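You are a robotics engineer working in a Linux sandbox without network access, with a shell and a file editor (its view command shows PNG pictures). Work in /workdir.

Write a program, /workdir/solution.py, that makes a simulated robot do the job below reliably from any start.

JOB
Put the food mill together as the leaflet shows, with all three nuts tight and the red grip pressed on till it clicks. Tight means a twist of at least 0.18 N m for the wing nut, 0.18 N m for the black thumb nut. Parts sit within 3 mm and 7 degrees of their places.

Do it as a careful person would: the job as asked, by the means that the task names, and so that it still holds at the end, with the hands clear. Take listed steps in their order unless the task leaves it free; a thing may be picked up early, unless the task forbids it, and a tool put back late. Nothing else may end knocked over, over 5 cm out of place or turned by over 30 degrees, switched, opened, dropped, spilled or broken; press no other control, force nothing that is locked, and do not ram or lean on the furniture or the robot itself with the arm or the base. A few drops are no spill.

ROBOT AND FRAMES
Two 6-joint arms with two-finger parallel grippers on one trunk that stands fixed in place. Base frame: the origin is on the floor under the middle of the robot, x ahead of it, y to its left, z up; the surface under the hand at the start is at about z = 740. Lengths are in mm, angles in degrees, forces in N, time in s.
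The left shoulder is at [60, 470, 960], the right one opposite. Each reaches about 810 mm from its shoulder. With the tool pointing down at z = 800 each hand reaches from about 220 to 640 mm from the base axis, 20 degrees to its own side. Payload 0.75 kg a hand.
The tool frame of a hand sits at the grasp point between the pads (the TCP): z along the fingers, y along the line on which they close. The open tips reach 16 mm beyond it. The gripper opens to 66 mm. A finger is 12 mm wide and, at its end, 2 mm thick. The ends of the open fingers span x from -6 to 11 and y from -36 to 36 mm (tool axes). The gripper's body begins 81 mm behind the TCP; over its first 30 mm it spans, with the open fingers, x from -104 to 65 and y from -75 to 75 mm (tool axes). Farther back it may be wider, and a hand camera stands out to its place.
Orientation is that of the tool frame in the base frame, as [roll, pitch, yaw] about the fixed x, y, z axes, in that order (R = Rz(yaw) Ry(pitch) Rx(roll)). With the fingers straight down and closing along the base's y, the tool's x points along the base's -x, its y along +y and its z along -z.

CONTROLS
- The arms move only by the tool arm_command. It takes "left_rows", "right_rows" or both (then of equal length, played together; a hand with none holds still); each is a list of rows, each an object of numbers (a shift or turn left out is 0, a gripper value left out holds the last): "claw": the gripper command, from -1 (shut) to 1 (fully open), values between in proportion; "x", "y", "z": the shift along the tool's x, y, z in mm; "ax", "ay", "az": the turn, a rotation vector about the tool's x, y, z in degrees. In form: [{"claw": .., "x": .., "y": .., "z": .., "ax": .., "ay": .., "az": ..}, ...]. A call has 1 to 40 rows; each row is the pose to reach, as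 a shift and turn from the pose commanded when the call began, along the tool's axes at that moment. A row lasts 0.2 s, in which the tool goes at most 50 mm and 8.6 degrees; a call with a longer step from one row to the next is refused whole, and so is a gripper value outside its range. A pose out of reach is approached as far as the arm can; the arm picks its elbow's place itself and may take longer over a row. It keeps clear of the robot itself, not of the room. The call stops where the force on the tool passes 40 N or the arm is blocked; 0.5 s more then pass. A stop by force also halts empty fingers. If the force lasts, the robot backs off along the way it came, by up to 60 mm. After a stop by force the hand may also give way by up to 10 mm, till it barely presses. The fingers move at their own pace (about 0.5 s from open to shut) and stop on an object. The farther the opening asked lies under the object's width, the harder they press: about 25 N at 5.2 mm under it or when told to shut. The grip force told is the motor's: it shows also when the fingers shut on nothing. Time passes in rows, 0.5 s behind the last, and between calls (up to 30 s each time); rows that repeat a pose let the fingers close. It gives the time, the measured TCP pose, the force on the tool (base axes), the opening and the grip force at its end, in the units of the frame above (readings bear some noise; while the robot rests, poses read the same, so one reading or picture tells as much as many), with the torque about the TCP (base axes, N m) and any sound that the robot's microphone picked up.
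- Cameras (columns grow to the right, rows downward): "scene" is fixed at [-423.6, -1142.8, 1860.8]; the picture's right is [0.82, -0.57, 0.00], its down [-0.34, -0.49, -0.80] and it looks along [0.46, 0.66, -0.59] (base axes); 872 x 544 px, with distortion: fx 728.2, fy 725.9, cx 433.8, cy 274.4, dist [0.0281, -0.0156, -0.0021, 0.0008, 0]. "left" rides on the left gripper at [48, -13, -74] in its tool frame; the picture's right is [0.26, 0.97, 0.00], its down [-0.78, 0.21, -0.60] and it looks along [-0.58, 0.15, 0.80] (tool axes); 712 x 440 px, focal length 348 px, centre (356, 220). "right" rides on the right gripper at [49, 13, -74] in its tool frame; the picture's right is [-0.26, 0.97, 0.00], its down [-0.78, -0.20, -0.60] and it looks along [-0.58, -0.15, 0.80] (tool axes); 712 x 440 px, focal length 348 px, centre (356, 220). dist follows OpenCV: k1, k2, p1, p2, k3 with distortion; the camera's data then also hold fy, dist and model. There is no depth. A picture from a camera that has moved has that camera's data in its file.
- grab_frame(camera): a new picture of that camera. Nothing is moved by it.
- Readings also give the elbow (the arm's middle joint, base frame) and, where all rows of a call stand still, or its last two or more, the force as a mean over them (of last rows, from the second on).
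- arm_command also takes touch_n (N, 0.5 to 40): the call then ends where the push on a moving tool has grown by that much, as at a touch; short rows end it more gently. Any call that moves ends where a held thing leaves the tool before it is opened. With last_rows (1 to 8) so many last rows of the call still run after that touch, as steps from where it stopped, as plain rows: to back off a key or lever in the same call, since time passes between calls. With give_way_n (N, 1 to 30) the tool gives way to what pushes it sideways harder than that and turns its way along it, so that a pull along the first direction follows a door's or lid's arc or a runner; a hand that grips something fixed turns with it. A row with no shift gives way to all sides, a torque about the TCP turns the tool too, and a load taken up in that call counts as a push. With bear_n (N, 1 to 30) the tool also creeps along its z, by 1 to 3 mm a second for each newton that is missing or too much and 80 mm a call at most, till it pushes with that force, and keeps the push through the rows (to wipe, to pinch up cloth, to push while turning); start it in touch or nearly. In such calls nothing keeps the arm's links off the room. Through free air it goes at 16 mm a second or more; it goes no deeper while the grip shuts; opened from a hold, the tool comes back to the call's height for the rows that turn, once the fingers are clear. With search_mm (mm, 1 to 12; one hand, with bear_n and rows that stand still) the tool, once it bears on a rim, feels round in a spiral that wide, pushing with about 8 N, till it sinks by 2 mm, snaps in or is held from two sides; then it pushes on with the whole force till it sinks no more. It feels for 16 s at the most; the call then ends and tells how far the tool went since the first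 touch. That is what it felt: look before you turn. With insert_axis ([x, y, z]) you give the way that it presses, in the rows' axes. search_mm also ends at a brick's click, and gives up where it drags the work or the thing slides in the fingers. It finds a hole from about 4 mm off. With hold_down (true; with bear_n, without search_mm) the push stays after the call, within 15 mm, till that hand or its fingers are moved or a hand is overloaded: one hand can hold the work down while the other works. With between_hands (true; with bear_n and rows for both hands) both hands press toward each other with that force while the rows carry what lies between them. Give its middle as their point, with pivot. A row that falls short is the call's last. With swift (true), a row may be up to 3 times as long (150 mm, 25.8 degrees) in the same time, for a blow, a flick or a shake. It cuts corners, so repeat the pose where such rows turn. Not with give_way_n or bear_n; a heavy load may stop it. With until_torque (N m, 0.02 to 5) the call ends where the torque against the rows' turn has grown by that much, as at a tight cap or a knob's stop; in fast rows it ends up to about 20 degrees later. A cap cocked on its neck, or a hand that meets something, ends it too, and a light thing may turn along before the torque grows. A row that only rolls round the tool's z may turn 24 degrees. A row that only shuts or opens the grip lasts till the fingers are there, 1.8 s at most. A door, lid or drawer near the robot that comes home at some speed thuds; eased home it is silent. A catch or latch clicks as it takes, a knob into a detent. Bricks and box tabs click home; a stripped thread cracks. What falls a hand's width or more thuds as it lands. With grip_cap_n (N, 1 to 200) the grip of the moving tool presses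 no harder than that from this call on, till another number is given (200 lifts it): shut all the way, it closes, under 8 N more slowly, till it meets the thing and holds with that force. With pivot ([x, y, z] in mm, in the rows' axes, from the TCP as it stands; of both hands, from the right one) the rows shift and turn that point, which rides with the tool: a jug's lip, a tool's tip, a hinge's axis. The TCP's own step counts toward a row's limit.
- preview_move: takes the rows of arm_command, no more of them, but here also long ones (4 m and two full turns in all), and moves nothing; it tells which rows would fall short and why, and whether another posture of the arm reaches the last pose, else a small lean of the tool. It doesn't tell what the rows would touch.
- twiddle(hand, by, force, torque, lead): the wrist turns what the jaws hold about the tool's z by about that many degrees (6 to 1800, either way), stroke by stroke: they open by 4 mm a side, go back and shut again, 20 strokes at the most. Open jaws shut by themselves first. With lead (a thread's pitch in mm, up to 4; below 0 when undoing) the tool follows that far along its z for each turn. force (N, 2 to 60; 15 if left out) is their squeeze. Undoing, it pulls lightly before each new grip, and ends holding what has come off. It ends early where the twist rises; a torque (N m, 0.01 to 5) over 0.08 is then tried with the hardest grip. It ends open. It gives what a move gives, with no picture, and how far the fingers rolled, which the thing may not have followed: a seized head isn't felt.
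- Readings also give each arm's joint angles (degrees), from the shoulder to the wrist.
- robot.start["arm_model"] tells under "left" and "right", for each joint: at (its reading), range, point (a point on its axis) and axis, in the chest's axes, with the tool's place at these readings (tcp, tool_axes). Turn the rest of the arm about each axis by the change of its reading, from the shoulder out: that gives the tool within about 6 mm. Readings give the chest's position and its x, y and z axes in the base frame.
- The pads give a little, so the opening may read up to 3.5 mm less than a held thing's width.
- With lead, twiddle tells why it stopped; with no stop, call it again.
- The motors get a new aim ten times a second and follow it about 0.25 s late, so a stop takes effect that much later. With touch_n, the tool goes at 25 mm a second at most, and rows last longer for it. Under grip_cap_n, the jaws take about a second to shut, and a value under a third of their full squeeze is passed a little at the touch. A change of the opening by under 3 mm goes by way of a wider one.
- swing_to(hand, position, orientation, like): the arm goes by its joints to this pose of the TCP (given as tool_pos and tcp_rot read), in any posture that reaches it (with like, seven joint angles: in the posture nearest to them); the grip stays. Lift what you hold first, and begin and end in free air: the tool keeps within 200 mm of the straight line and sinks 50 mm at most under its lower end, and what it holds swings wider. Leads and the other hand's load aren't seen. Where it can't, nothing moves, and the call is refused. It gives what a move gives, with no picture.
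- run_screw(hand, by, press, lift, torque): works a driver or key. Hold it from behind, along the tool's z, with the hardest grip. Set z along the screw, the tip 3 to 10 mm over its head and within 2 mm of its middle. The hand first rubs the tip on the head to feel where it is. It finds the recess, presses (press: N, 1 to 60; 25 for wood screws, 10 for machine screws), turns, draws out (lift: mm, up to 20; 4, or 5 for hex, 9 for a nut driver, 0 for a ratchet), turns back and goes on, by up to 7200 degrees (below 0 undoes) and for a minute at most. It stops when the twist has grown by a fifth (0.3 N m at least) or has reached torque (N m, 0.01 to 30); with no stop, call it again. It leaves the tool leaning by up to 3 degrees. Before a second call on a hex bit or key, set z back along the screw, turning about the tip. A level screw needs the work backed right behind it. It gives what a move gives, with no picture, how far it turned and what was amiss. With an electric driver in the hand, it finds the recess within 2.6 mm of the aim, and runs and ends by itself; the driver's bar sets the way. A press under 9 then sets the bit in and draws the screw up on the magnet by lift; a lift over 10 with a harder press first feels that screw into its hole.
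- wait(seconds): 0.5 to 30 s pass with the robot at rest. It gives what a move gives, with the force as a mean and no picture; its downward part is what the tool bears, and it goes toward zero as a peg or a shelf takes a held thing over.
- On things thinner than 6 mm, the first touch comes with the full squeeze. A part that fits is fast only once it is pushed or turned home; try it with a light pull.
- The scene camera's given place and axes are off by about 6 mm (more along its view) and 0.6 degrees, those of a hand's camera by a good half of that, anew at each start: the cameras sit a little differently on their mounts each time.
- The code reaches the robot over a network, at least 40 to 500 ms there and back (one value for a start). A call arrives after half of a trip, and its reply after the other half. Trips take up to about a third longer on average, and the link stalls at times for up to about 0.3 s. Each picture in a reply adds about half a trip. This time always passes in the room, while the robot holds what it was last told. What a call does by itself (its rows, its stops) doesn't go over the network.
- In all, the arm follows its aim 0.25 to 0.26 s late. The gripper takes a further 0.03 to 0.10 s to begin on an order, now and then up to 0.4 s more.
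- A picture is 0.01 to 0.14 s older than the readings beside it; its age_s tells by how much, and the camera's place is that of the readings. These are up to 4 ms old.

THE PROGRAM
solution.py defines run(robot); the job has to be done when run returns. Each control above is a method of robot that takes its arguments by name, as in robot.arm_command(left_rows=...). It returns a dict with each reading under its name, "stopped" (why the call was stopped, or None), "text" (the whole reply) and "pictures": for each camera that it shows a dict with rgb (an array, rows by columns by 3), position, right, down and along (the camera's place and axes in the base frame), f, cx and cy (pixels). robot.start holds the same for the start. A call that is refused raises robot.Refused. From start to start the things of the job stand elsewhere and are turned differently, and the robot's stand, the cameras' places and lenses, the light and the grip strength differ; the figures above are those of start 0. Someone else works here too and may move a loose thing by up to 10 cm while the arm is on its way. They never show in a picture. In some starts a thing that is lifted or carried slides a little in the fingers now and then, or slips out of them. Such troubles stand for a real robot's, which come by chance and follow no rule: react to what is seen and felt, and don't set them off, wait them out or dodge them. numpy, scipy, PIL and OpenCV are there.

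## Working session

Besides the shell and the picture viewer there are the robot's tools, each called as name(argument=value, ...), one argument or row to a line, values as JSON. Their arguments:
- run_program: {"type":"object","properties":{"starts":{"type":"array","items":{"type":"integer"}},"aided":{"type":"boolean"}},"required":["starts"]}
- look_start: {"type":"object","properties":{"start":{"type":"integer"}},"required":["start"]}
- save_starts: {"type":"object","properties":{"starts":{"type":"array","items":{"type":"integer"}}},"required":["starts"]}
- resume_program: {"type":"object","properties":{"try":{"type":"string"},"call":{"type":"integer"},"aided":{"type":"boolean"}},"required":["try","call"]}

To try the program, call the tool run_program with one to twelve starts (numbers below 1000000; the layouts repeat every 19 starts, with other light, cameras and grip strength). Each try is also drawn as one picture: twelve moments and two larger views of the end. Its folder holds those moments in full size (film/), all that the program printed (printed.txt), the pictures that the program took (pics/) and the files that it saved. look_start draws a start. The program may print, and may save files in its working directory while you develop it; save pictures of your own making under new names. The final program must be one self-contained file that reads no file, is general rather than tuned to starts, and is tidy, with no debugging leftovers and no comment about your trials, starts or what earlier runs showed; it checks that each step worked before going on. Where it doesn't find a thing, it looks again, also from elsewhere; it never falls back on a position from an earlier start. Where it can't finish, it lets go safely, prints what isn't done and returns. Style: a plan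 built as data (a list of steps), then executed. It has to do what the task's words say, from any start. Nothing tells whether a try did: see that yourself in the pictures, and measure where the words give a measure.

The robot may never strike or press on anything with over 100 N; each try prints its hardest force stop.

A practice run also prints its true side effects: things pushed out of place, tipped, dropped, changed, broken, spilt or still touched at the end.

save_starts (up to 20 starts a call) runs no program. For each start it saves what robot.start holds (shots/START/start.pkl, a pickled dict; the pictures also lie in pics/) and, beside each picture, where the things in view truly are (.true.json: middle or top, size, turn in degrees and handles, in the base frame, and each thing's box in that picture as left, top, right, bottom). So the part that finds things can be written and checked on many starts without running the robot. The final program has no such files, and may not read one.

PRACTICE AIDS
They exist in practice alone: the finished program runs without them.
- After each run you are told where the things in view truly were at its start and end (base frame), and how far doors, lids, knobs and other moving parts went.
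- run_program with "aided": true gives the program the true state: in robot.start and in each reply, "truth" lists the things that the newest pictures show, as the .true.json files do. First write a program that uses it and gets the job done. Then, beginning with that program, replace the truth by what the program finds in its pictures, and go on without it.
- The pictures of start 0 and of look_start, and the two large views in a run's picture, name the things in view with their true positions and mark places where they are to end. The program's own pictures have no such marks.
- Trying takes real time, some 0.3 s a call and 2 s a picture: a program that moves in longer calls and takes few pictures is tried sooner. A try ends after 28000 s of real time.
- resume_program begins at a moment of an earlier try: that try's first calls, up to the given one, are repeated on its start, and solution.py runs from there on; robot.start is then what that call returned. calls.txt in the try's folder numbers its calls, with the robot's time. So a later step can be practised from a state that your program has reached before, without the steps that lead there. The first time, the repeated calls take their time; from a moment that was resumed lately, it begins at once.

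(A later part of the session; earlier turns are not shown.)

```bash
cd /workdir; cat src/g_bench.py src/f_parts.py
```

```text
# ---------------------------------------------------------------- moving about and looking

# x, y, z, yaw and pitch of the left hand; the right one mirrors them.
HIGH_VIEWS = [(290, 380, 1060, -5, -5), (420, 340, 1050, -20, -5), (520, 420, 1020, -5, 5), (440, 440, 1030, -95, 0),
              (430, 230, 1030, -85, 0), (430, 130, 1010, -35, 15), (300, 220, 1010, -105, -5), (520, 250, 1000, -175, -8)]
LOW_VIEWS = [(330, 300, 935, 65, 20), (570, 290, 935, -30, 20), (300, 110, 935, -70, 10), (450, 470, 935, -130, 20)]
PARTS = {"disc": "disc", "paddle": "paddle", "bar": "bar", "crank": "crank", "grip": "grip", "sleeve": "sleeve",
         "thumb nut": "thumb nut", "first wing nut": "wing nut", "second wing nut": "wing nut"}
CLEAR = 15.0


def steady(path):
    return allowed(np.array(path[-1])) and abs(np.diff(path, axis=0)).max(initial=0) < 0.4


class Bench:
    """The two arms, and what is known of the things on the table."""

    def __init__(self, robot):
        self.link = Link(robot)
        self.arms = [Arm(self.link, name) for name in SIDES]
        kinds = {"left board": "board", "right board": "board", "peg": "peg", "leaflet": "leaflet", "hopper": "hopper", **PARTS}
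        self.things = {name: Thing(name, kind) for name, kind in kinds.items()}
        self.hopper, self.top = self.things["hopper"], None
        self.random, self.failures, self.shunned = np.random.default_rng(0), 0, []

    def other(self, arm):
        return self.arms[arm is self.arms[0]]

    def nearest(self, point):
        return min(self.arms, key=lambda arm: np.linalg.norm(point - shoulder(arm.side)))

    def scenery(self, *but):
        return scenery(self.things.values(), but)

    def boards(self):
        return scenery(thing for thing in self.things.values() if thing.kind == "board")

    def uprights(self, *but):
        return scenery((thing for thing in self.things.values() if thing.kind != "board"), but)

    def mill(self):
        return [self.hopper] + [thing for thing in self.things.values() if thing.fitted]

    def loose(self):
        return [self.things[name] for name in PARTS if not self.things[name].fitted]

    def obstacles(self, *but):
        return [TABLE, ROOM] + self.scenery(*but)

    def whim(self, count):
        """Small random costs, so that after a failure things are tried another way."""
        return self.random.uniform(0, min(self.failures, 3), count)

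    def dislike(self, tools):
        """A cost for those of the tool poses that lie near one at which something went wrong."""
        return sum(2.0 * (np.linalg.norm(tools[:, :3, 3] - pose[:3, 3], axis=1) < 45)
                   * (np.linalg.norm(tools[:, :3, :3] - pose[:3, :3], axis=(1, 2)) < 0.45) for pose in self.shunned)

    def route(self, arm, goal, opening):
        """Joint paths that lead up, across and down to the goal, no higher than is needed."""
        start, other = arm.tool(), self.other(arm)
        fixed, levels = self.obstacles() + other.bulk(other.tool()), (start[2, 3], goal[2, 3])

        def free(path, width, margin):
            return steady(path) and all(clearance(arm.bulk(arm.tool_at(joints), width), fixed, margin) >= margin
                                        for joints in path[::-1])

        def way_up(pose, width, level, margin):
            if level <= pose[2, 3]:
                return [arm.joints_for(pose)]
            margin = clearance(arm.bulk(pose, width), fixed, margin + 2) - 2
            ways = [Z] + [-pose[:3, 2]] * int(10 < tilt(pose @ DOWN) < 65) + [Z + 0.3 * spin[:3, 0] for spin in spins(60)]
            paths = (arm.line(pose, arm.drawn_in(frame(way * (level - pose[2, 3]) / way[2]) @ pose)) for way in ways)
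            return next(([arm.joints_for(pose)] + path for path in paths if free(path, width, margin)), None)

        for margin, level in product((CLEAR, 5), sorted([max(levels), *min(levels) + np.arange(0, 300, 20)])):
            up = way_up(start, arm.opening, level, margin)
            down = up and way_up(goal, opening, level, margin)
            if down:
                count = int(abs(down[-1] - up[-1]) @ (550, 550, 450, 200, 200, 100) / 20) + 2
                across = list(np.linspace(up[-1], down[-1], count))
                if free(across, opening, margin):
                    return up[1:], across, down[::-1][1:]
        raise Trouble(f"the {arm.name} hand has no free way")

    def travel(self, arm, goal, opening=None):
        if arm.adrift:
            arm.anchor()
        up, across, down = self.route(arm, goal, arm.opening if opening is None else opening)
        if up:
            arm.follow(up, 22)
        arm.follow(across, 25 if arm.load else 36, opening)
        if down:
            arm.follow(down, 18)

    def park(self, arm):
        place = frame((270, 480 * arm.side, 1080)) @ DOWN
        if np.linalg.norm(difference(arm.tool(), place) / spread(40, 15)) > 1:
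            self.travel(arm, place)
            arm.anchor()

    def go(self, arm, goal, opening=None):
        """Takes a hand to the goal, once the other one is out of the way."""
        self.park(self.other(arm))
        self.travel(arm, goal, opening)

    def survey(self, arm, stations):
        views = []
        for x, y, z, yaw, pitch in stations:
            tool = frame(np.r_[x, y * arm.side, z] + 8 * self.whim(3)) @ pointing(yaw * arm.side, pitch)
            if allowed(arm.joints_for(tool)) and clearance(hand(tool, FULL_OPENING), self.obstacles(), 20) >= 20:
                self.go(arm, tool, FULL_OPENING)
                views.append(arm.look())
        return views

    def views_of(self, point, radius, *but):
        """Close views from two sides of what lies within radius of the point."""
        arm = self.nearest(point)
        arm = self.other(arm) if arm.load else arm
        azimuth, fixed, views = heading(point - shoulder(arm.side)), self.obstacles(), []
        cover = self.uprights(*but)
        for side in (-1, 1) if arm.side * arm.joints()[5] > 0 else (1, -1):
            choices = np.array(list(product(range(20, 160, 20), range(0, 60, 12), 55 + 0.7 * radius + np.array([0, 30, 70, 130]))))
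            tools = np.array([frame(point) @ pointing(azimuth, pitch) @ turn(Z, side * roll) @ shift(x=0.4 * back - 18, z=-back)
                              for roll, pitch, back in choices])
            costs = arm.strain(tools) + abs(choices - (60, 0, 0)) @ (1 / 40, 1 / 30, 1 / 30) + self.whim(len(tools))
            around = point + grid(0.3 * radius, 0.3 * radius)
            for tool in tools[cheapest(costs, len(costs))]:
                if (clearance(hand(tool, FULL_OPENING), fixed, CLEAR + 3) >= CLEAR + 3
                        and hidden(around, (tool @ arm.mount())[:3, 3], cover).mean() < 0.3):
                    self.go(arm, tool, FULL_OPENING)
                    views.append(arm.look())
                    break
        return views

    def find_loose(self, views):
        """Checks the loose parts that these views show, and finds those that are missing."""
        boards, standing = self.boards(), self.uprights(*self.loose())
        odds, seen = clutter(views, boards, standing)
        if self.top is None:
            self.top = table_top(seen & (odds < 0.3), self.things["leaflet"].pose)
        marked = cv2.morphologyEx(np.uint8((odds > 0.5) & self.top), cv2.MORPH_OPEN, np.ones((2, 2))) > 0
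        for part in self.loose():
            near = showing(views, part.middle, 4, standing) if part.pose is not None else []
            if len(near) > 2:
                fit = align(near, part.shape, part.pose, LYING, 2, self.scenery(part))
                part.pose, part.last_seen = fit.pose if fit.share > 0.3 else None, part.middle
        for part in self.loose():
            if part.pose is None and all(arm.load is not part for arm in self.arms):
                fit = find_part(views, part.kind, marked & ~grown(footprint(scenery(self.loose())), 1), boards, self.uprights())
                part.pose = fit and fit.pose

    def search(self, part):
        """Looks for a part that is not where it was: round its last place first, then all over the table."""
        first, views = self.arms[0], []
        if part.last_seen is not None:
            first = self.nearest(part.last_seen)
            self.find_loose(self.views_of(np.r_[part.last_seen[:2], TABLE_Z], 170, *self.things.values()))
        for arm in (first, self.other(first)):
            if part.pose is None and not arm.load:
                views += self.survey(arm, HIGH_VIEWS + LOW_VIEWS)
                self.refit_mill(showing(views, self.hopper.pose[:3, 3] + RIM_Z * Z, 4))
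                self.find_loose(views)
        if part.pose is None:
            raise Trouble(f"the {part.name} is not to be seen")

    def locate(self, part):
        """Measures from close by how a loose part lies, after searching for it if need be."""
        for _ in range(3):
            if part.pose is None:
                self.search(part)
            views, others = self.views_of(part.middle, part.shape.radius, part), self.scenery(part)
            anew = fit_part(views, part.kind, (part.middle + grid(8, CELL))[:, :2], self.boards(), others)
            fit = likeliest([align(views, part.shape, part.pose, LYING, 2.5, others)] + [anew] * (anew is not None))
            if fit.share > FOUND and has_colour(views, part.kind, fit.pose):
                part.pose = rested(views, part.shape, fit, self.boards(), others)
                return
            part.pose, part.last_seen = None, part.middle
        raise Trouble(f"the {part.name} is not where it seemed to be")

    def move_mill(self, pose):
        change = pose @ inverse(self.hopper.pose)
        for thing in self.mill():
            thing.pose = change @ thing.pose

    def fit_mill(self, views, start):
        """Fits the hopper, together with the bar once that lies on it, from this pose."""
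        change, bar = start @ inverse(self.hopper.pose), self.things["bar"]
        riders = [(bar.shape, change @ bar.pose)] if bar.fitted else []
        others = [(thing.shape, change @ thing.pose) for thing in self.mill()[1:] if thing is not bar] + self.scenery(*self.mill())
        return align(views, self.hopper.shape, start, spread((3, 3, 1.2), (0.2, 0.2, 0.8)), 2, others, riders=riders)

    def track_mill(self, views):
        """Follows the mill by the few millimetres that one posture of an arm errs from the next; whether that worked."""
        pose, others = stood(self.hopper.pose), self.scenery(self.hopper)
        starts = scan(views, self.hopper.shape, [pose], grid(6, 1.5), 1.5, 1, others)
        if self.things["bar"].fitted:
            starts += [pose @ spin @ shift(x=2.7) @ inverse(spin) for spin in spins(60)]
        fit = best_fit([self.fit_mill(views, start) for start in starts + [pose]])
        if fit.share > FOUND and fit.length > 200:
            self.move_mill(fit.pose)
        return fit.share > FOUND or fit.length < 400

    def track_swing(self, view, pinch):
        """Follows the hopper as it swings about the place where the fingers pinch its rim."""
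        poses = [frame(pinch) @ turn(Z, yaw) @ frame(-pinch) @ self.hopper.pose for yaw in np.arange(-12, 12.1, 0.75)]
        starts = scan([view], self.hopper.shape, poses, grid(4.5, 1.5), 1.5, 3, self.scenery(self.hopper))
        fit = best_fit([self.fit_mill([view], start) for start in starts])
        if fit.share > FOUND:
            self.move_mill(fit.pose)

    def refit_mill(self, views):
        """Finds the mill again, which may have been pushed or turned, in views that show much of it."""
        pose, others = stood(self.hopper.pose), self.scenery(self.hopper)
        near, = scan(views, RIM, [pose], grid(24, 3), 3, 1)
        near = stood(align(views, RIM, near, ON_TABLE, 3).pose)
        starts = scan(views, FITTINGS, [near @ turn(Z, yaw) for yaw in np.arange(-20, 20, 0.8)], np.zeros((1, 3)), 1.5, 2, others)
        fits = [self.fit_mill(views, start) for start in [pose, near] + starts]
        fit = max(fits, key=lambda fit: fit.share - abs(difference(fit.pose, pose)[5]) / 20)
        if fit.share > FOUND:
            self.move_mill(fit.pose)
        return fit.share > FOUND

    def seek_mill(self):
        """Looks from high up for the mill, which is not where it was."""
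        centre = self.hopper.pose[:3, 3] + RIM_Z * Z
        views = self.views_of(centre, 260, *self.things.values())
        if views and not self.refit_mill(views):
            fit = find_hopper(views, centre[:2], 130)
            if fit.share < 0.3:
                raise Trouble("the hopper is not to be seen")
            self.move_mill(fit.pose)
            self.refit_mill(views)

    def look_at_mill(self, point, radius):
        """Views of what lies round this point of the mill, which is found anew in them."""
        local = apply(inverse(self.hopper.pose), point)
        views = self.views_of(point, radius, *self.mill()[1:], *self.loose())
        if not self.refit_mill(views):
            self.seek_mill()
            views = self.views_of(apply(self.hopper.pose, local), radius, *self.mill()[1:], *self.loose())
            self.track_mill(views)
        for view in views:
            fit = align([view], self.hopper.shape, self.hopper.pose, spread(0.7, 0.2), 1, self.scenery(self.hopper))
            if fit.share > FOUND:
                view.move(self.hopper.pose @ inverse(fit.pose))
        return views

    def refit_on_mill(self, views, part, turns=0):
        """Follows a fitted part that has a little play, or may have turned by up to `turns` degrees."""
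        others, pose = self.scenery(part), part.pose
        doubt = spread((0.8, 0.8, 0.3), (0.2, 0.2, 3))
        fits = [align(views, part.shape, pose, doubt, 1.2, others)]
        if turns and KINDS[part.kind].period:
            found = scan(views, part.shape, [pose @ turn(Z, yaw) for yaw in range(-turns, turns, 2)], grid(1, 1), 1.5, 3, others)
            fits += [align(views, part.shape, start, doubt, 1.2, others) for start in found]
        fit = best_fit(fits)
        if fit.share > 0.25:
            part.pose = flush(fit.pose, pose)
        return fit

    def check_grip(self, arm):
        """Measures how the load sits in the fingers, in which it may have slid. Gives the view past the load."""
        view, part = arm.look(), arm.load
        if arm.opening < arm.hold.width - 5:
            raise Slipped(f"the {part.name} is gone from the fingers")
        tool, axes, others = view.tool, view.tool[:3, :3], self.scenery()
        fit = align([view], part.shape, tool @ arm.taken, spread((0.7, 0.3, 0.7), (0.7, 1.5, 0.7)), 1.2, others, axes)
        for spun in ([0], range(-45, 46, 5))[:2 if KINDS[part.kind].period else 1]:
            poses = [tool @ turn(Y, pitch) @ arm.taken @ turn(Z, spin) for pitch in range(-24, 25, 3) for spin in spun]
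            found = scan([view], part.shape, poses, grid(9, 1.5)[:, [0, 2, 1]] @ axes.T, 1.5, 3, others)
            slid = best_fit([align([view], part.shape, pose, spread((2, 0.3, 2), (1.5, 4, 1.5)), 1.5, others, axes) for pose in found])
            if slid.share > max(fit.share + 0.08, 0.3):
                fit, arm.taken = slid, inverse(tool) @ slid.pose
            if fit.share > 0.5:
                break
        if fit.share > 0.25:
            arm.grip = inverse(tool) @ fit.pose
        view.cover([(part.shape, tool @ arm.grip)])
        return view


def flush(pose, seat):
    """The pose, set square on the plane of the seat."""
    local = inverse(seat) @ pose
    return seat @ shift(*local[:2, 3]) @ turn(Z, heading(local[:3, 0]))


def cheapest(costs, count):
    order = np.argsort(costs)[:count]
    return order[np.isfinite(costs[order])]


# ---------------------------------------------------------------- the parts

Hold = namedtuple("Hold", "height width yaw step")
Kind = namedtuple("Kind", "period colour footprint tips_up rests holds")

# period: the turn about its axis after which a part looks the same (0: any).  footprint: in mm2.
# tips_up: from how far over it falls back upright.  rests: the ways it can lie, as (tilt, spin about its axis).
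# holds: where on its axis the fingers take it, how wide it is there, and from which sides (yaw, then every step).
KINDS = {
    "disc": Kind(0, "steel", 7800, 12, [(0, 0)], [Hold(11, 13.8, 0, 15)]),
    "paddle": Kind(360, "steel", 6000, 24, [(0, 0)] + [(115, spin) for spin in range(0, 360, 60)],
                   [Hold(62, 11.6, 0, 15), Hold(73, 11.6, 0, 15)]),
    "bar": Kind(180, "steel", 5400, 24, [(0, 0)], [Hold(3.9, 22.2, 0, 180)]),
    "crank": Kind(360, "steel", 1600, 24, [(0, 0), (90, 0), (90, 180), (172, 90)],
                  [Hold(7, 19.8, 0, 180), Hold(12.5, 19.8, 90, 180)]),
    "grip": Kind(0, "red", 550, 12, [(0, 0), (80, 0), (180, 0)], [Hold(27, 27, 0, 15)]),
    "sleeve": Kind(0, "black", 480, 12, [(0, 0), (90, 0)], [Hold(31, 21.6, 0, 15), Hold(21, 21.6, 0, 15)]),
    "thumb nut": Kind(0, "black", 600, 36, [(0, 0), (92, 0), (180, 0)], [Hold(7.5, 25.5, 0, 15)]),
    "wing nut": Kind(180, "steel", 220, 36, [(0, 0), (121, 0), (90, 25), (90, -25), (45, 90), (180, 0)],
                     [Hold(4.5, 13.8, 0, 180), Hold(10, 31.4, 90, 180), Hold(7, 13.8, 0, 180), Hold(13, 31.4, 90, 180)]),
}
LYING = spread((20, 20, 2), (6, 6, 20))
FOUND = 0.42


def laid(shape, pose, place, boards):
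    """The pose with the shape's middle over that place, let down on what lies under it."""
    pose = frame(np.r_[place[:2] - apply(pose, shape.middle)[:2], 0]) @ pose
    points = apply(pose, shape.cloud)
    return shift(z=(ground(points, boards) - points[:, 2]).max()) @ pose


def rested(views, shape, fit, boards, others):
    """The pose of a fit, put right by the way in which the shape comes to rest, as far as the views agree."""
    middle = apply(fit.pose, shape.middle)
    arms = apply(fit.pose, shape.cloud) - middle
    axes = np.c_[np.linalg.svd(arms[:, :2], full_matrices=False)[2], [0, 0]]
    axes /= [[np.sqrt((np.cross(axis, arms) ** 2).sum(1).mean())] for axis in axes]
    steps = grid(3.61, 0.2)[:, :2]
    poses = np.array([laid(shape, frame(axes=rotation(step @ axes)) @ fit.pose, middle, boards) for step in steps])
    rises = carried(poses, shape.middle[None])[:, 0, 2] - middle[2]
    best = (rises + 0.05 * (steps ** 2).sum(1)).argmin()
    calm = align(views, shape, shift(z=-rises[best]) @ poses[best], spread(3, (0.003, 0.003, 3)), 1.5, others)
    drop = (laid(shape, calm.pose, apply(calm.pose, shape.middle), boards) - calm.pose)[2, 3]
    return shift(z=drop / 2) @ calm.pose if calm.share > 0.8 * fit.share and abs(drop) < 6 else fit.pose


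def lies(kind, place, boards):
    """The poses in which a part may lie at that place: at rest, or leaning off the edge of a board."""
    shape, period, rests = SHAPES[kind], KINDS[kind].period, KINDS[kind].rests
    step = int(np.clip(250 / shape.radius, 3, 15))
    poses = [turn(Z, yaw) @ turn(X, slant) @ turn(Z, spin) for slant, spin in rests
             for yaw in range(0, 360 if slant % 180 else max(period, 1), max(step, 10) if slant else step)]
    for _, board in boards:
        local = apply(inverse(board), [*place[:2], TABLE_Z])[:2]
        beyond = abs(local) - (105, 155)
        for way in np.flatnonzero((abs(beyond) < 0.7 * shape.radius + 5) & (beyond.max() < shape.radius)):
            edge = np.cross(Z, board[:3, way] * np.sign(local[way]))
            poses += [turn(edge, lean) @ turn(Z, yaw) for lean in (11, 22, 34, 46) if lean * shape.radius < 1700
                      for yaw in range(0, max(period, 1), max(step, 10))]
    return [laid(shape, pose, place, boards) for pose in poses]


def has_colour(views, kind, pose):
    red, dark = [], []
    for view in views:
        inside = view.silhouette([(SHAPES[kind], pose)]) & ~view.masked
        red.append(view.red[inside])
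        dark.append(view.rgb[inside].max(1) < 0.45 * np.percentile(view.rgb[::8, ::8].max(2), 75))
    red, dark = (np.concatenate([[False], *values]).mean() for values in (red, dark))
    return {"red": red > 0.5, "black": dark > 0.5, "steel": red < 0.3 and dark < 0.6}[KINDS[kind].colour]


def likeliest(fits):
    """The best fit; where there is little between them, one that stands upright."""
    return max(fits, key=lambda fit: fit.share + 0.05 * (tilt(fit.pose) < 6))


def fit_part(views, kind, cells, boards, others):
    """The best fit of a part whose middle lies over one of these cells; None if it has the wrong colour."""
    shape, place = SHAPES[kind], np.r_[cells.mean(0), TABLE_Z + 10]
    views = showing(views, place, 4, others)
    if len(views) < 2:
        return None
    step = CELL if shape.radius > 30 else CELL / 2
    places = np.unique(np.round((cells[:, None] + grid(CELL, step)[:, :2]).reshape(-1, 2) / step), axis=0) * step
    places = places[np.linalg.norm(places - place[:2], axis=1) < max(30, np.ptp(cells, axis=0).max() / 2 - 0.3 * shape.radius)]
    found = scan(views[:3], shape, lies(kind, place, boards), np.c_[places - place[:2], 0 * places[:, 0]], step, None, others)
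    by_tilt = {round(tilt(pose)): pose for pose in found[::-1]}
    found = [pose for pose in found if by_tilt[round(tilt(pose))] is pose]
    found = found[:1] + [laid(shape, pose, apply(pose, shape.middle), boards) for pose in found[:3] + [by_tilt[0]]]
    fit = likeliest([align(views, shape, pose, LYING, step, others) for pose in found])
    return fit if has_colour(views, kind, fit.pose) else None


def patches(marked, smallest):
    count, labels = cv2.connectedComponents(np.uint8(marked))
    return [CELLS[labels == label] for label in range(1, count) if (labels == label).sum() * CELL ** 2 >= smallest]


def find_part(views, kind, marked, boards, others):
    """The best fit of a part among the marked CELLS, or None."""
    area, best = KINDS[kind].footprint, None
    for cells in sorted(patches(marked, 0.3 * area), key=lambda cells: abs(np.log(len(cells) * CELL ** 2 / area))):
        fit = fit_part(views, kind, cells, boards, others)
        if fit and fit.share > (best.share if best else FOUND):
            best = fit
        if best and best.share > 0.6:
            break
    return best
```

```bash
cd /workdir; cat src/h_plan.py
```

```text
# ---------------------------------------------------------------- choosing grasps and places

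Grasp = namedtuple("Grasp", "cost hold pitch pose")
Choice = namedtuple("Choice", "cost index opening")
Way = namedtuple("Way", "cost arm hold start grasp opening target release")
APPROACH, LIFT, HOVER, TIPPED = 35.0, 15.0, 7.0, 40.0
SPOTS = np.array([frame((x, y, 0)) for x, y in product(range(275, 640, 25), range(-525, 526, 25))])


@cache
def grasps(kind):
    """The tool poses, in the part's frame, at which the fingers can shut on it."""
    found, part = [], [(SHAPES[kind], np.eye(4))]
    for rank, hold in enumerate(KINDS[kind].holds):
        for pitch, beyond in product(range(-175, 176, 7), (8, 5, 3, 2, 1)):
            pose = shift(z=hold.height) @ turn(Z, hold.yaw) @ pointing(0, pitch) @ shift(x=-2.5, z=beyond - 16)
            if all(clearance(hand(turn(Z, spin) @ pose, hold.width + 4), part, 1) > 0.7 for spin in (0, 180)):
                found.append(Grasp(rank + min(abs(pitch) / 35, 1.5) ** 2 + 1.2 / beyond, hold, pitch, pose))
    return found


class Planner:
    """Works out how one part can be moved among the other things; with the mill at `mill`, if that is given."""

    def __init__(self, bench, part, mill=None):
        self.bench, self.part = bench, part
        self.grounds, self.others = [TABLE] + bench.boards(), bench.uprights(part)
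        if mill is not None:
            self.others = bench.uprights(part, *bench.mill()) + [(bench.hopper.shape, mill), (WHOLE_MILL, mill)]
        self.floors = cv2.erode(heights(bench.boards()), np.ones((3, 3)))
        self.floors[CELLS[..., 0] < STAND_X] = STAND_Z
        self.tops = heights(bench.boards() + self.others)

    def costs(self, arm, tools, lift=LIFT):
        """What it roughly costs to have the tool at each of these poses, back along its axis, and higher by lift."""
        costs, free = np.full(len(tools), np.inf), np.flatnonzero(tools[:, 2, 2] < 0.6)
        for points, under, margin in ((HAND_CORNERS, self.floors, 0.6), (PALM_POINTS, self.tops, 0)):
            points = carried(tools[free], points)
            free = free[(points[..., 2] > at_cells(under, points) + margin).all(1)]
        if len(free):
            tools = tools[free]
            poses = np.vstack([tools, tools @ shift(z=-APPROACH), shift(z=lift) @ tools])
            costs[free] = arm.strain(poses).reshape(3, -1).max(0) + 1 + tools[:, 2, 2] + self.bench.dislike(tools)
        return costs

    def roomiest(self, tools, costs, width, lift=LIFT):
        """Of these tool poses, the cheapest at which the hand has room to open, shut and back off."""
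        best, others = None, self.others + [ROOM]
        for index, (extra, opening) in product(cheapest(costs, 12), ((0, width + 16), (0.8, width + 8))):
            tool, cost = tools[index], costs[index] + extra
            there = hand(tool, opening) + fingers(tool, width + 2)
            if best and best.cost <= cost or clearance(there, self.grounds, 1) < 0.6:
                continue
            gap = clearance(there, others, 6)
            for part in (0.5, 1):
                for pose in (tool @ shift(z=-part * APPROACH), shift(z=part * lift) @ tool):
                    gap = clearance(hand(pose, opening), others, gap) if gap > 1.5 else gap
            if gap > 1.5 and not (best and best.cost < cost + (6 - gap) / 4):
                best = Choice(cost + (6 - gap) / 4, index, opening)
        return best

    def takes(self, pose):
        """For each arm and grasp that reach the part at that pose: the grasp from every side, and what each side costs."""
        part = self.part
        starts = [pose] + [pose @ shift(z=2 * part.shape.middle[2]) @ DOWN] * (part.kind in ("sleeve", "bar"))
        for arm, start, grasp in product(self.bench.arms, starts, grasps(part.kind)):
            sides = spins(grasp.hold.step) @ grasp.pose
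            costs = grasp.cost + self.costs(arm, start @ sides) + self.bench.whim(len(sides))
            if np.isfinite(costs.min()):
                yield arm, start, grasp.hold, sides, costs

    def can_take(self):
        return any(self.roomiest(start @ sides, costs, hold.width) for _, start, hold, sides, costs in self.takes(self.part.pose))

    def carry(self, pose, targets, extras=0.0, lift=LIFT):
        """The best way to take the part from that pose and bring it to one of the targets with one hand, or None."""
        best, rough = None, [(costs.min() + (self.costs(arm, targets @ sides[costs.argmin()], lift) + extras).min(),
                              arm, start, hold, sides, costs) for arm, start, hold, sides, costs in self.takes(pose)]
        for bound, arm, start, hold, sides, costs in sorted(rough, key=lambda entry: entry[0]):
            if bound > (best.cost - 0.5 if best else 60):
                break
            take = self.roomiest(start @ sides, costs, hold.width)
            if take:
                tools = targets @ sides[take.index]
                put = self.roomiest(tools, self.costs(arm, tools, lift) + extras, hold.width, lift)
                if put and not (best and best.cost < take.cost + put.cost):
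                    best = Way(take.cost + put.cost, arm, hold, start, sides[take.index], take.opening,
                               targets[put.index], put.opening)
        return best

    def resting_places(self, rest, keep_off=False):
        """The poses in which the part may be set down in that attitude, and what each costs."""
        shape, on_board = self.part.shape, footprint(self.bench.boards())
        level = np.maximum(distance_from(on_board), distance_from(~on_board))
        room = distance_from(~self.bench.top | keep_off | footprint(self.others))
        poses = (SPOTS[:, None] @ spins(30) @ grounded(shape, rest)).reshape(-1, 4, 4)
        poses[:, 2, 3] += at_cells(self.floors, poses[:, :3, 3])
        points = carried(poses, shape.cloud[::len(shape.cloud) // 60 + 1])
        free = at_cells(room, points).min(1)
        usable = (at_cells(level, points).min(1) > 10) & (free > 16)
        return poses[usable], (50 - free[usable]).clip(0) / 20

    def onward_costs(self, rest, poses, seats, lift):
        """Roughly what it would cost to bring the part from each of these poses, all in that attitude, to its seat."""
        best, lying = np.full(len(poses), 25.0), grounded(self.part.shape, rest)
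        deepest = {(grasp.hold, grasp.pitch, spin): grasp for grasp in grasps(self.part.kind)[::-1]
                   for spin in range(0, 360, max(grasp.hold.step, 90))
                   if apply(lying @ turn(Z, spin) @ grasp.pose, HAND_CORNERS)[:, 2].min() > 0.7}
        for arm, ((_, _, spin), grasp) in product(self.bench.arms, deepest.items()):
            side = turn(Z, spin) @ grasp.pose
            end = self.costs(arm, seats @ side, lift).min()
            if tilt(rest) > TIPPED:
                end = min(end, 9 if abs(grasp.pitch) < KINDS[self.part.kind].tips_up + 50 else 9 + abs(grasp.pitch) / 15)
            if np.isfinite(end):
                best = np.minimum(best, grasp.cost + end + self.costs(arm, poses @ side))
        return best

    def relay(self, seats=None, lift=LIFT, keep_off=False):
        """The best way to set the part down elsewhere: off the `keep_off` CELLS, or where it is easier to bring to its seat."""
        part, options = self.part, []
        for extra, rest in ways_to_rest(part):
            if any(option.cost < extra + 8 for option in options):
                break
            poses, costs = self.resting_places(rest, keep_off)
            if not len(poses) or self.carry(part.pose, poses[::7]) is None:
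                continue
            settles = np.eye(4) if tilt(rest) < TIPPED else rest
            lying = poses @ inverse(grounded(part.shape, rest)) @ grounded(part.shape, settles)
            onward = 0 * costs if seats is None else self.onward_costs(settles, lying, seats, lift)
            costs = extra + costs + onward + np.linalg.norm(poses[:, :2, 3] - part.pose[:2, 3], axis=1) / 400
            for _ in range(5):
                good = cheapest(costs + self.bench.random.uniform(0, 6, len(costs)), 500)
                way = self.carry(part.pose, poses[good], costs[good]) if len(good) else None
                if way is None:
                    break
                apart = np.linalg.norm(poses - way.target, axis=(1, 2))
                following = seats is None or self.carry(lying[apart.argmin()], seats, lift=lift)
                options.append(way if following else way._replace(cost=way.cost + 8))
                if following:
                    break
                costs[apart < 30] = np.inf
        return min(options, key=lambda option: option.cost, default=None)


def grounded(shape, rest):
    """The shape in that attitude, with its middle over the origin and its lowest point level with it."""
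    return shift(*-apply(rest, shape.middle)[:2], -apply(rest, shape.corners)[:, 2].min()) @ rest


def ways_to_rest(part):
    """How a part may be set down, and at what cost: upright, so that it tips upright, or in another way."""
    yield 0, np.eye(4)
    for slant in range(12, KINDS[part.kind].tips_up + 1, 12):
        yield 1 + slant / 12, turn(X, slant)
    for slant, spin in KINDS[part.kind].rests[1:]:
        if slant < tilt(part.pose if part.pose is not None else DOWN) + 15:
            yield 5, turn(X, slant) @ turn(Z, spin)


FEET = np.array([(85 * x, 85 * y, 0) for x in (-1, 1) for y in (-1, 1)])
HANDLE = np.linspace((100, 0, 0), (175, 0, 0), 4)


def slid(pose, steps):
    """The pose after each of these steps on the table (x, y and degrees)."""
    angles = np.radians(steps[..., 2]) + np.arctan2(pose[1, 0], pose[0, 0])
    poses = np.zeros((*angles.shape, 4, 4)) + stood(pose)
    poses[..., :2, 3] += steps[..., :2]
    poses[..., :2, :2] = np.moveaxis([[np.cos(angles), -np.sin(angles)], [np.sin(angles), np.cos(angles)]], (0, 1), (-2, -1))
    return poses


def upright_strain(arm, points):
    tools = np.zeros((len(points), 4, 4)) + pointing(-40 * arm.side)
    tools[:, :3, 3] = points
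    return arm.strain(tools)


def slides(bench, steps):
    """The hopper's paths for these steps; whether its feet keep to bare table; and, by part, whether it is in the way."""
    paths, moving = slid(bench.hopper.pose, steps[:, None] * np.linspace(0, 1, 13)[:, None]), steps.any(1)
    feet, handles, blocked = carried(paths, FEET), carried(paths, HANDLE), {}
    room = at_cells(distance_from(~bench.top | footprint(bench.boards())), feet)
    free = (room >= np.minimum(room[:, :1] - 2, 16)).all((1, 2)) & ((room[:, -1].min(1) >= 16) | ~moving)
    for part in bench.loose():
        if part.pose is not None:
            room = distance_from(footprint(scenery([part])))
            tall = apply(part.pose, part.shape.corners)[:, 2].max() > TABLE_Z + 70
            blocked[part] = moving & ((at_cells(room, feet).min((1, 2)) < 18)
                                      | (at_cells(room, paths[..., :3, 3]).min(1) < (125 if tall else 75))
                                      | tall & (at_cells(room, handles).min((1, 2)) < 24))
    return paths, free, blocked


def reach_cost(arm, points):
    """What it costs to lean the hand as far as it must to reach these points."""
    beyond = np.linalg.norm(points[:, :2] - shoulder(arm.side)[:2], axis=1) - 570
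    return (beyond.clip(0, 170) / 115) ** 2


def plan_hopper(bench, reluctance):
    """Where the hands can work on the hopper: the first stretch of the way there, the place, and the parts in the way."""
    ranges = range(-220, 141, 10), range(-160, 161, 10), range(-90, 91, 10)
    steps = np.array(list(product(*ranges)), float)
    goals, moved = slid(bench.hopper.pose, steps), np.hypot(*steps[:, :2].T)
    costs = steps.any(1) * (2 + moved / 140 + abs(steps[:, 2]) / 70 + 0.5 * ((moved > 45) | (abs(steps[:, 2]) > 25)))
    centres, *studs = carried(goals, np.array([(0, 0, 170), (0, STUD_Y, 165), (0, -STUD_Y, 165)])).swapaxes(0, 1)
    for points in (centres, *studs):
        costs += 1.5 * np.minimum(*(upright_strain(arm, points) for arm in bench.arms))
    for part in bench.loose():
        if part.pose is not None:
            arm = bench.nearest(part.middle)
            costs += 0.5 * sum(reach_cost(arm, points) for points in (studs if part.kind == "wing nut" else [centres]))
            costs += (200 - np.linalg.norm(centres[:, :2] - part.middle[:2], axis=1)).clip(0, 70) / 35
            if part.kind == "bar":
                costs += 0.5 * np.min([arm.strain(goals @ shift(z=160) @ pointing(yaw, pitch) @ shift(z=-14)) + (pitch / 35) ** 2
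                                       for yaw in (90, -90) for pitch in range(0, 29, 7)], axis=0).clip(None, 12)
    nearby = gaussian_filter(costs.clip(None, 25).reshape(*map(len, ranges)), (0.5, 0.5, 0.35)).ravel()
    costs = np.where(steps.any(1), np.maximum(costs, nearby) + reluctance, costs)
    order = cheapest(costs, 6000)
    paths, free, blocked = slides(bench, steps[order])
    moving = steps[order].any(1)
    costs = np.where(free, costs[order] + 2 * sum(blocked.values()) + moving * bench.whim(len(order)) / 2, np.inf)
    for best in cheapest(costs, 40):
        for path in (paths[best], paths[best, :9], paths[best, :6]) if moving[best] else [paths[best, :1]]:
            if len(path) == 1 or plan_drag(bench, path):
                return path, paths[best, -1], [part for part in blocked if blocked[part][best]]
    raise Trouble("there is no place for the hopper within reach")


def plan_parking(bench, part):
    """A path for the hopper that leaves a hand room to take the part."""
    steps = np.array(list(product(range(-150, 151, 30), range(-120, 121, 30), range(-60, 61, 30))), float)
    paths, free, blocked = slides(bench, steps)
    apart = np.linalg.norm(paths[:, -1, :2, 3] - part.middle[:2], axis=1)
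    costs = np.hypot(*steps[:, :2].T) / 80 + abs(steps[:, 2]) / 50 + (260 - apart).clip(0) / 25 + bench.whim(len(steps))
    for path in paths[cheapest(np.where(free & ~np.any(list(blocked.values()), axis=0), costs, np.inf), 40)]:
        if plan_drag(bench, path) and Planner(bench, part, path[-1]).can_take():
            return path
    raise Trouble(f"no hand can take the {part.name} as it lies")


def plan_drag(bench, path):
    """The arm, and its grasp on the rim, that slide the hopper along the path; or None."""
    options, mill = [], bench.mill()
    for arm, angle, flip in product(bench.arms, (30, 45, 60, 120, 135, 150, 180, 210, 225, 240, 300, 315, 330), (90, -90)):
        grasp = turn(Z, angle) @ shift(x=91, z=105) @ turn(Y, 33) @ pointing(flip)
        tools = np.vstack([path[:1] @ grasp @ shift(z=-50), path @ grasp, path[-1:] @ grasp @ shift(z=-50)])
        options.append((arm.strain(tools).max() + bench.whim(1)[0], arm, grasp, tools))
    for cost, arm, grasp, tools in sorted(options, key=lambda option: option[0]):
        if (np.isfinite(cost) and steady([arm.joints_for(tool) for tool in tools])
                and all(clearance(hand(tool, 40), bench.obstacles(*mill), 10) >= 10 for tool in tools)
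                and all(clearance(hand(tool, 40), scenery(mill, [bench.hopper]) + [ROOM], 4) >= 4 for tool in tools[:2])):
            return arm, grasp
    return None


def plan_post(bench, arm, turning):
    """A pose of the shut hand in the way of the crank, clear of the other hand as it turns at `turning`."""
    choices = np.array(list(product(range(0, 360, 10), range(-60, 61, 15), (78, 70), (0, 180))))
    tools = np.array([stood(bench.hopper.pose) @ turn(Z, angle) @ shift(x=54, z=136) @ pointing(180 + skew, pitch)
                      @ turn(Z, flip) @ shift(x=-2.5, z=-16) for angle, skew, pitch, flip in choices])
    costs = (np.maximum(arm.strain(tools), arm.strain(shift(z=60) @ tools)) + (choices[:, 1] / 50) ** 2
             + (78 - choices[:, 2]) / 10 + choices[:, 3] / 180 + bench.whim(len(tools)))
    for tool in tools[cheapest(costs, 400)]:
        if (clearance(hand(tool, 0), [(TURNING_HAND, turning)], 8) >= 8
                and all(clearance(hand(shift(z=z) @ tool, 0), bench.obstacles(), 6) >= 6 for z in (0, 20, 40))):
            return tool
    raise Trouble("no hand can hold the crank back")
```

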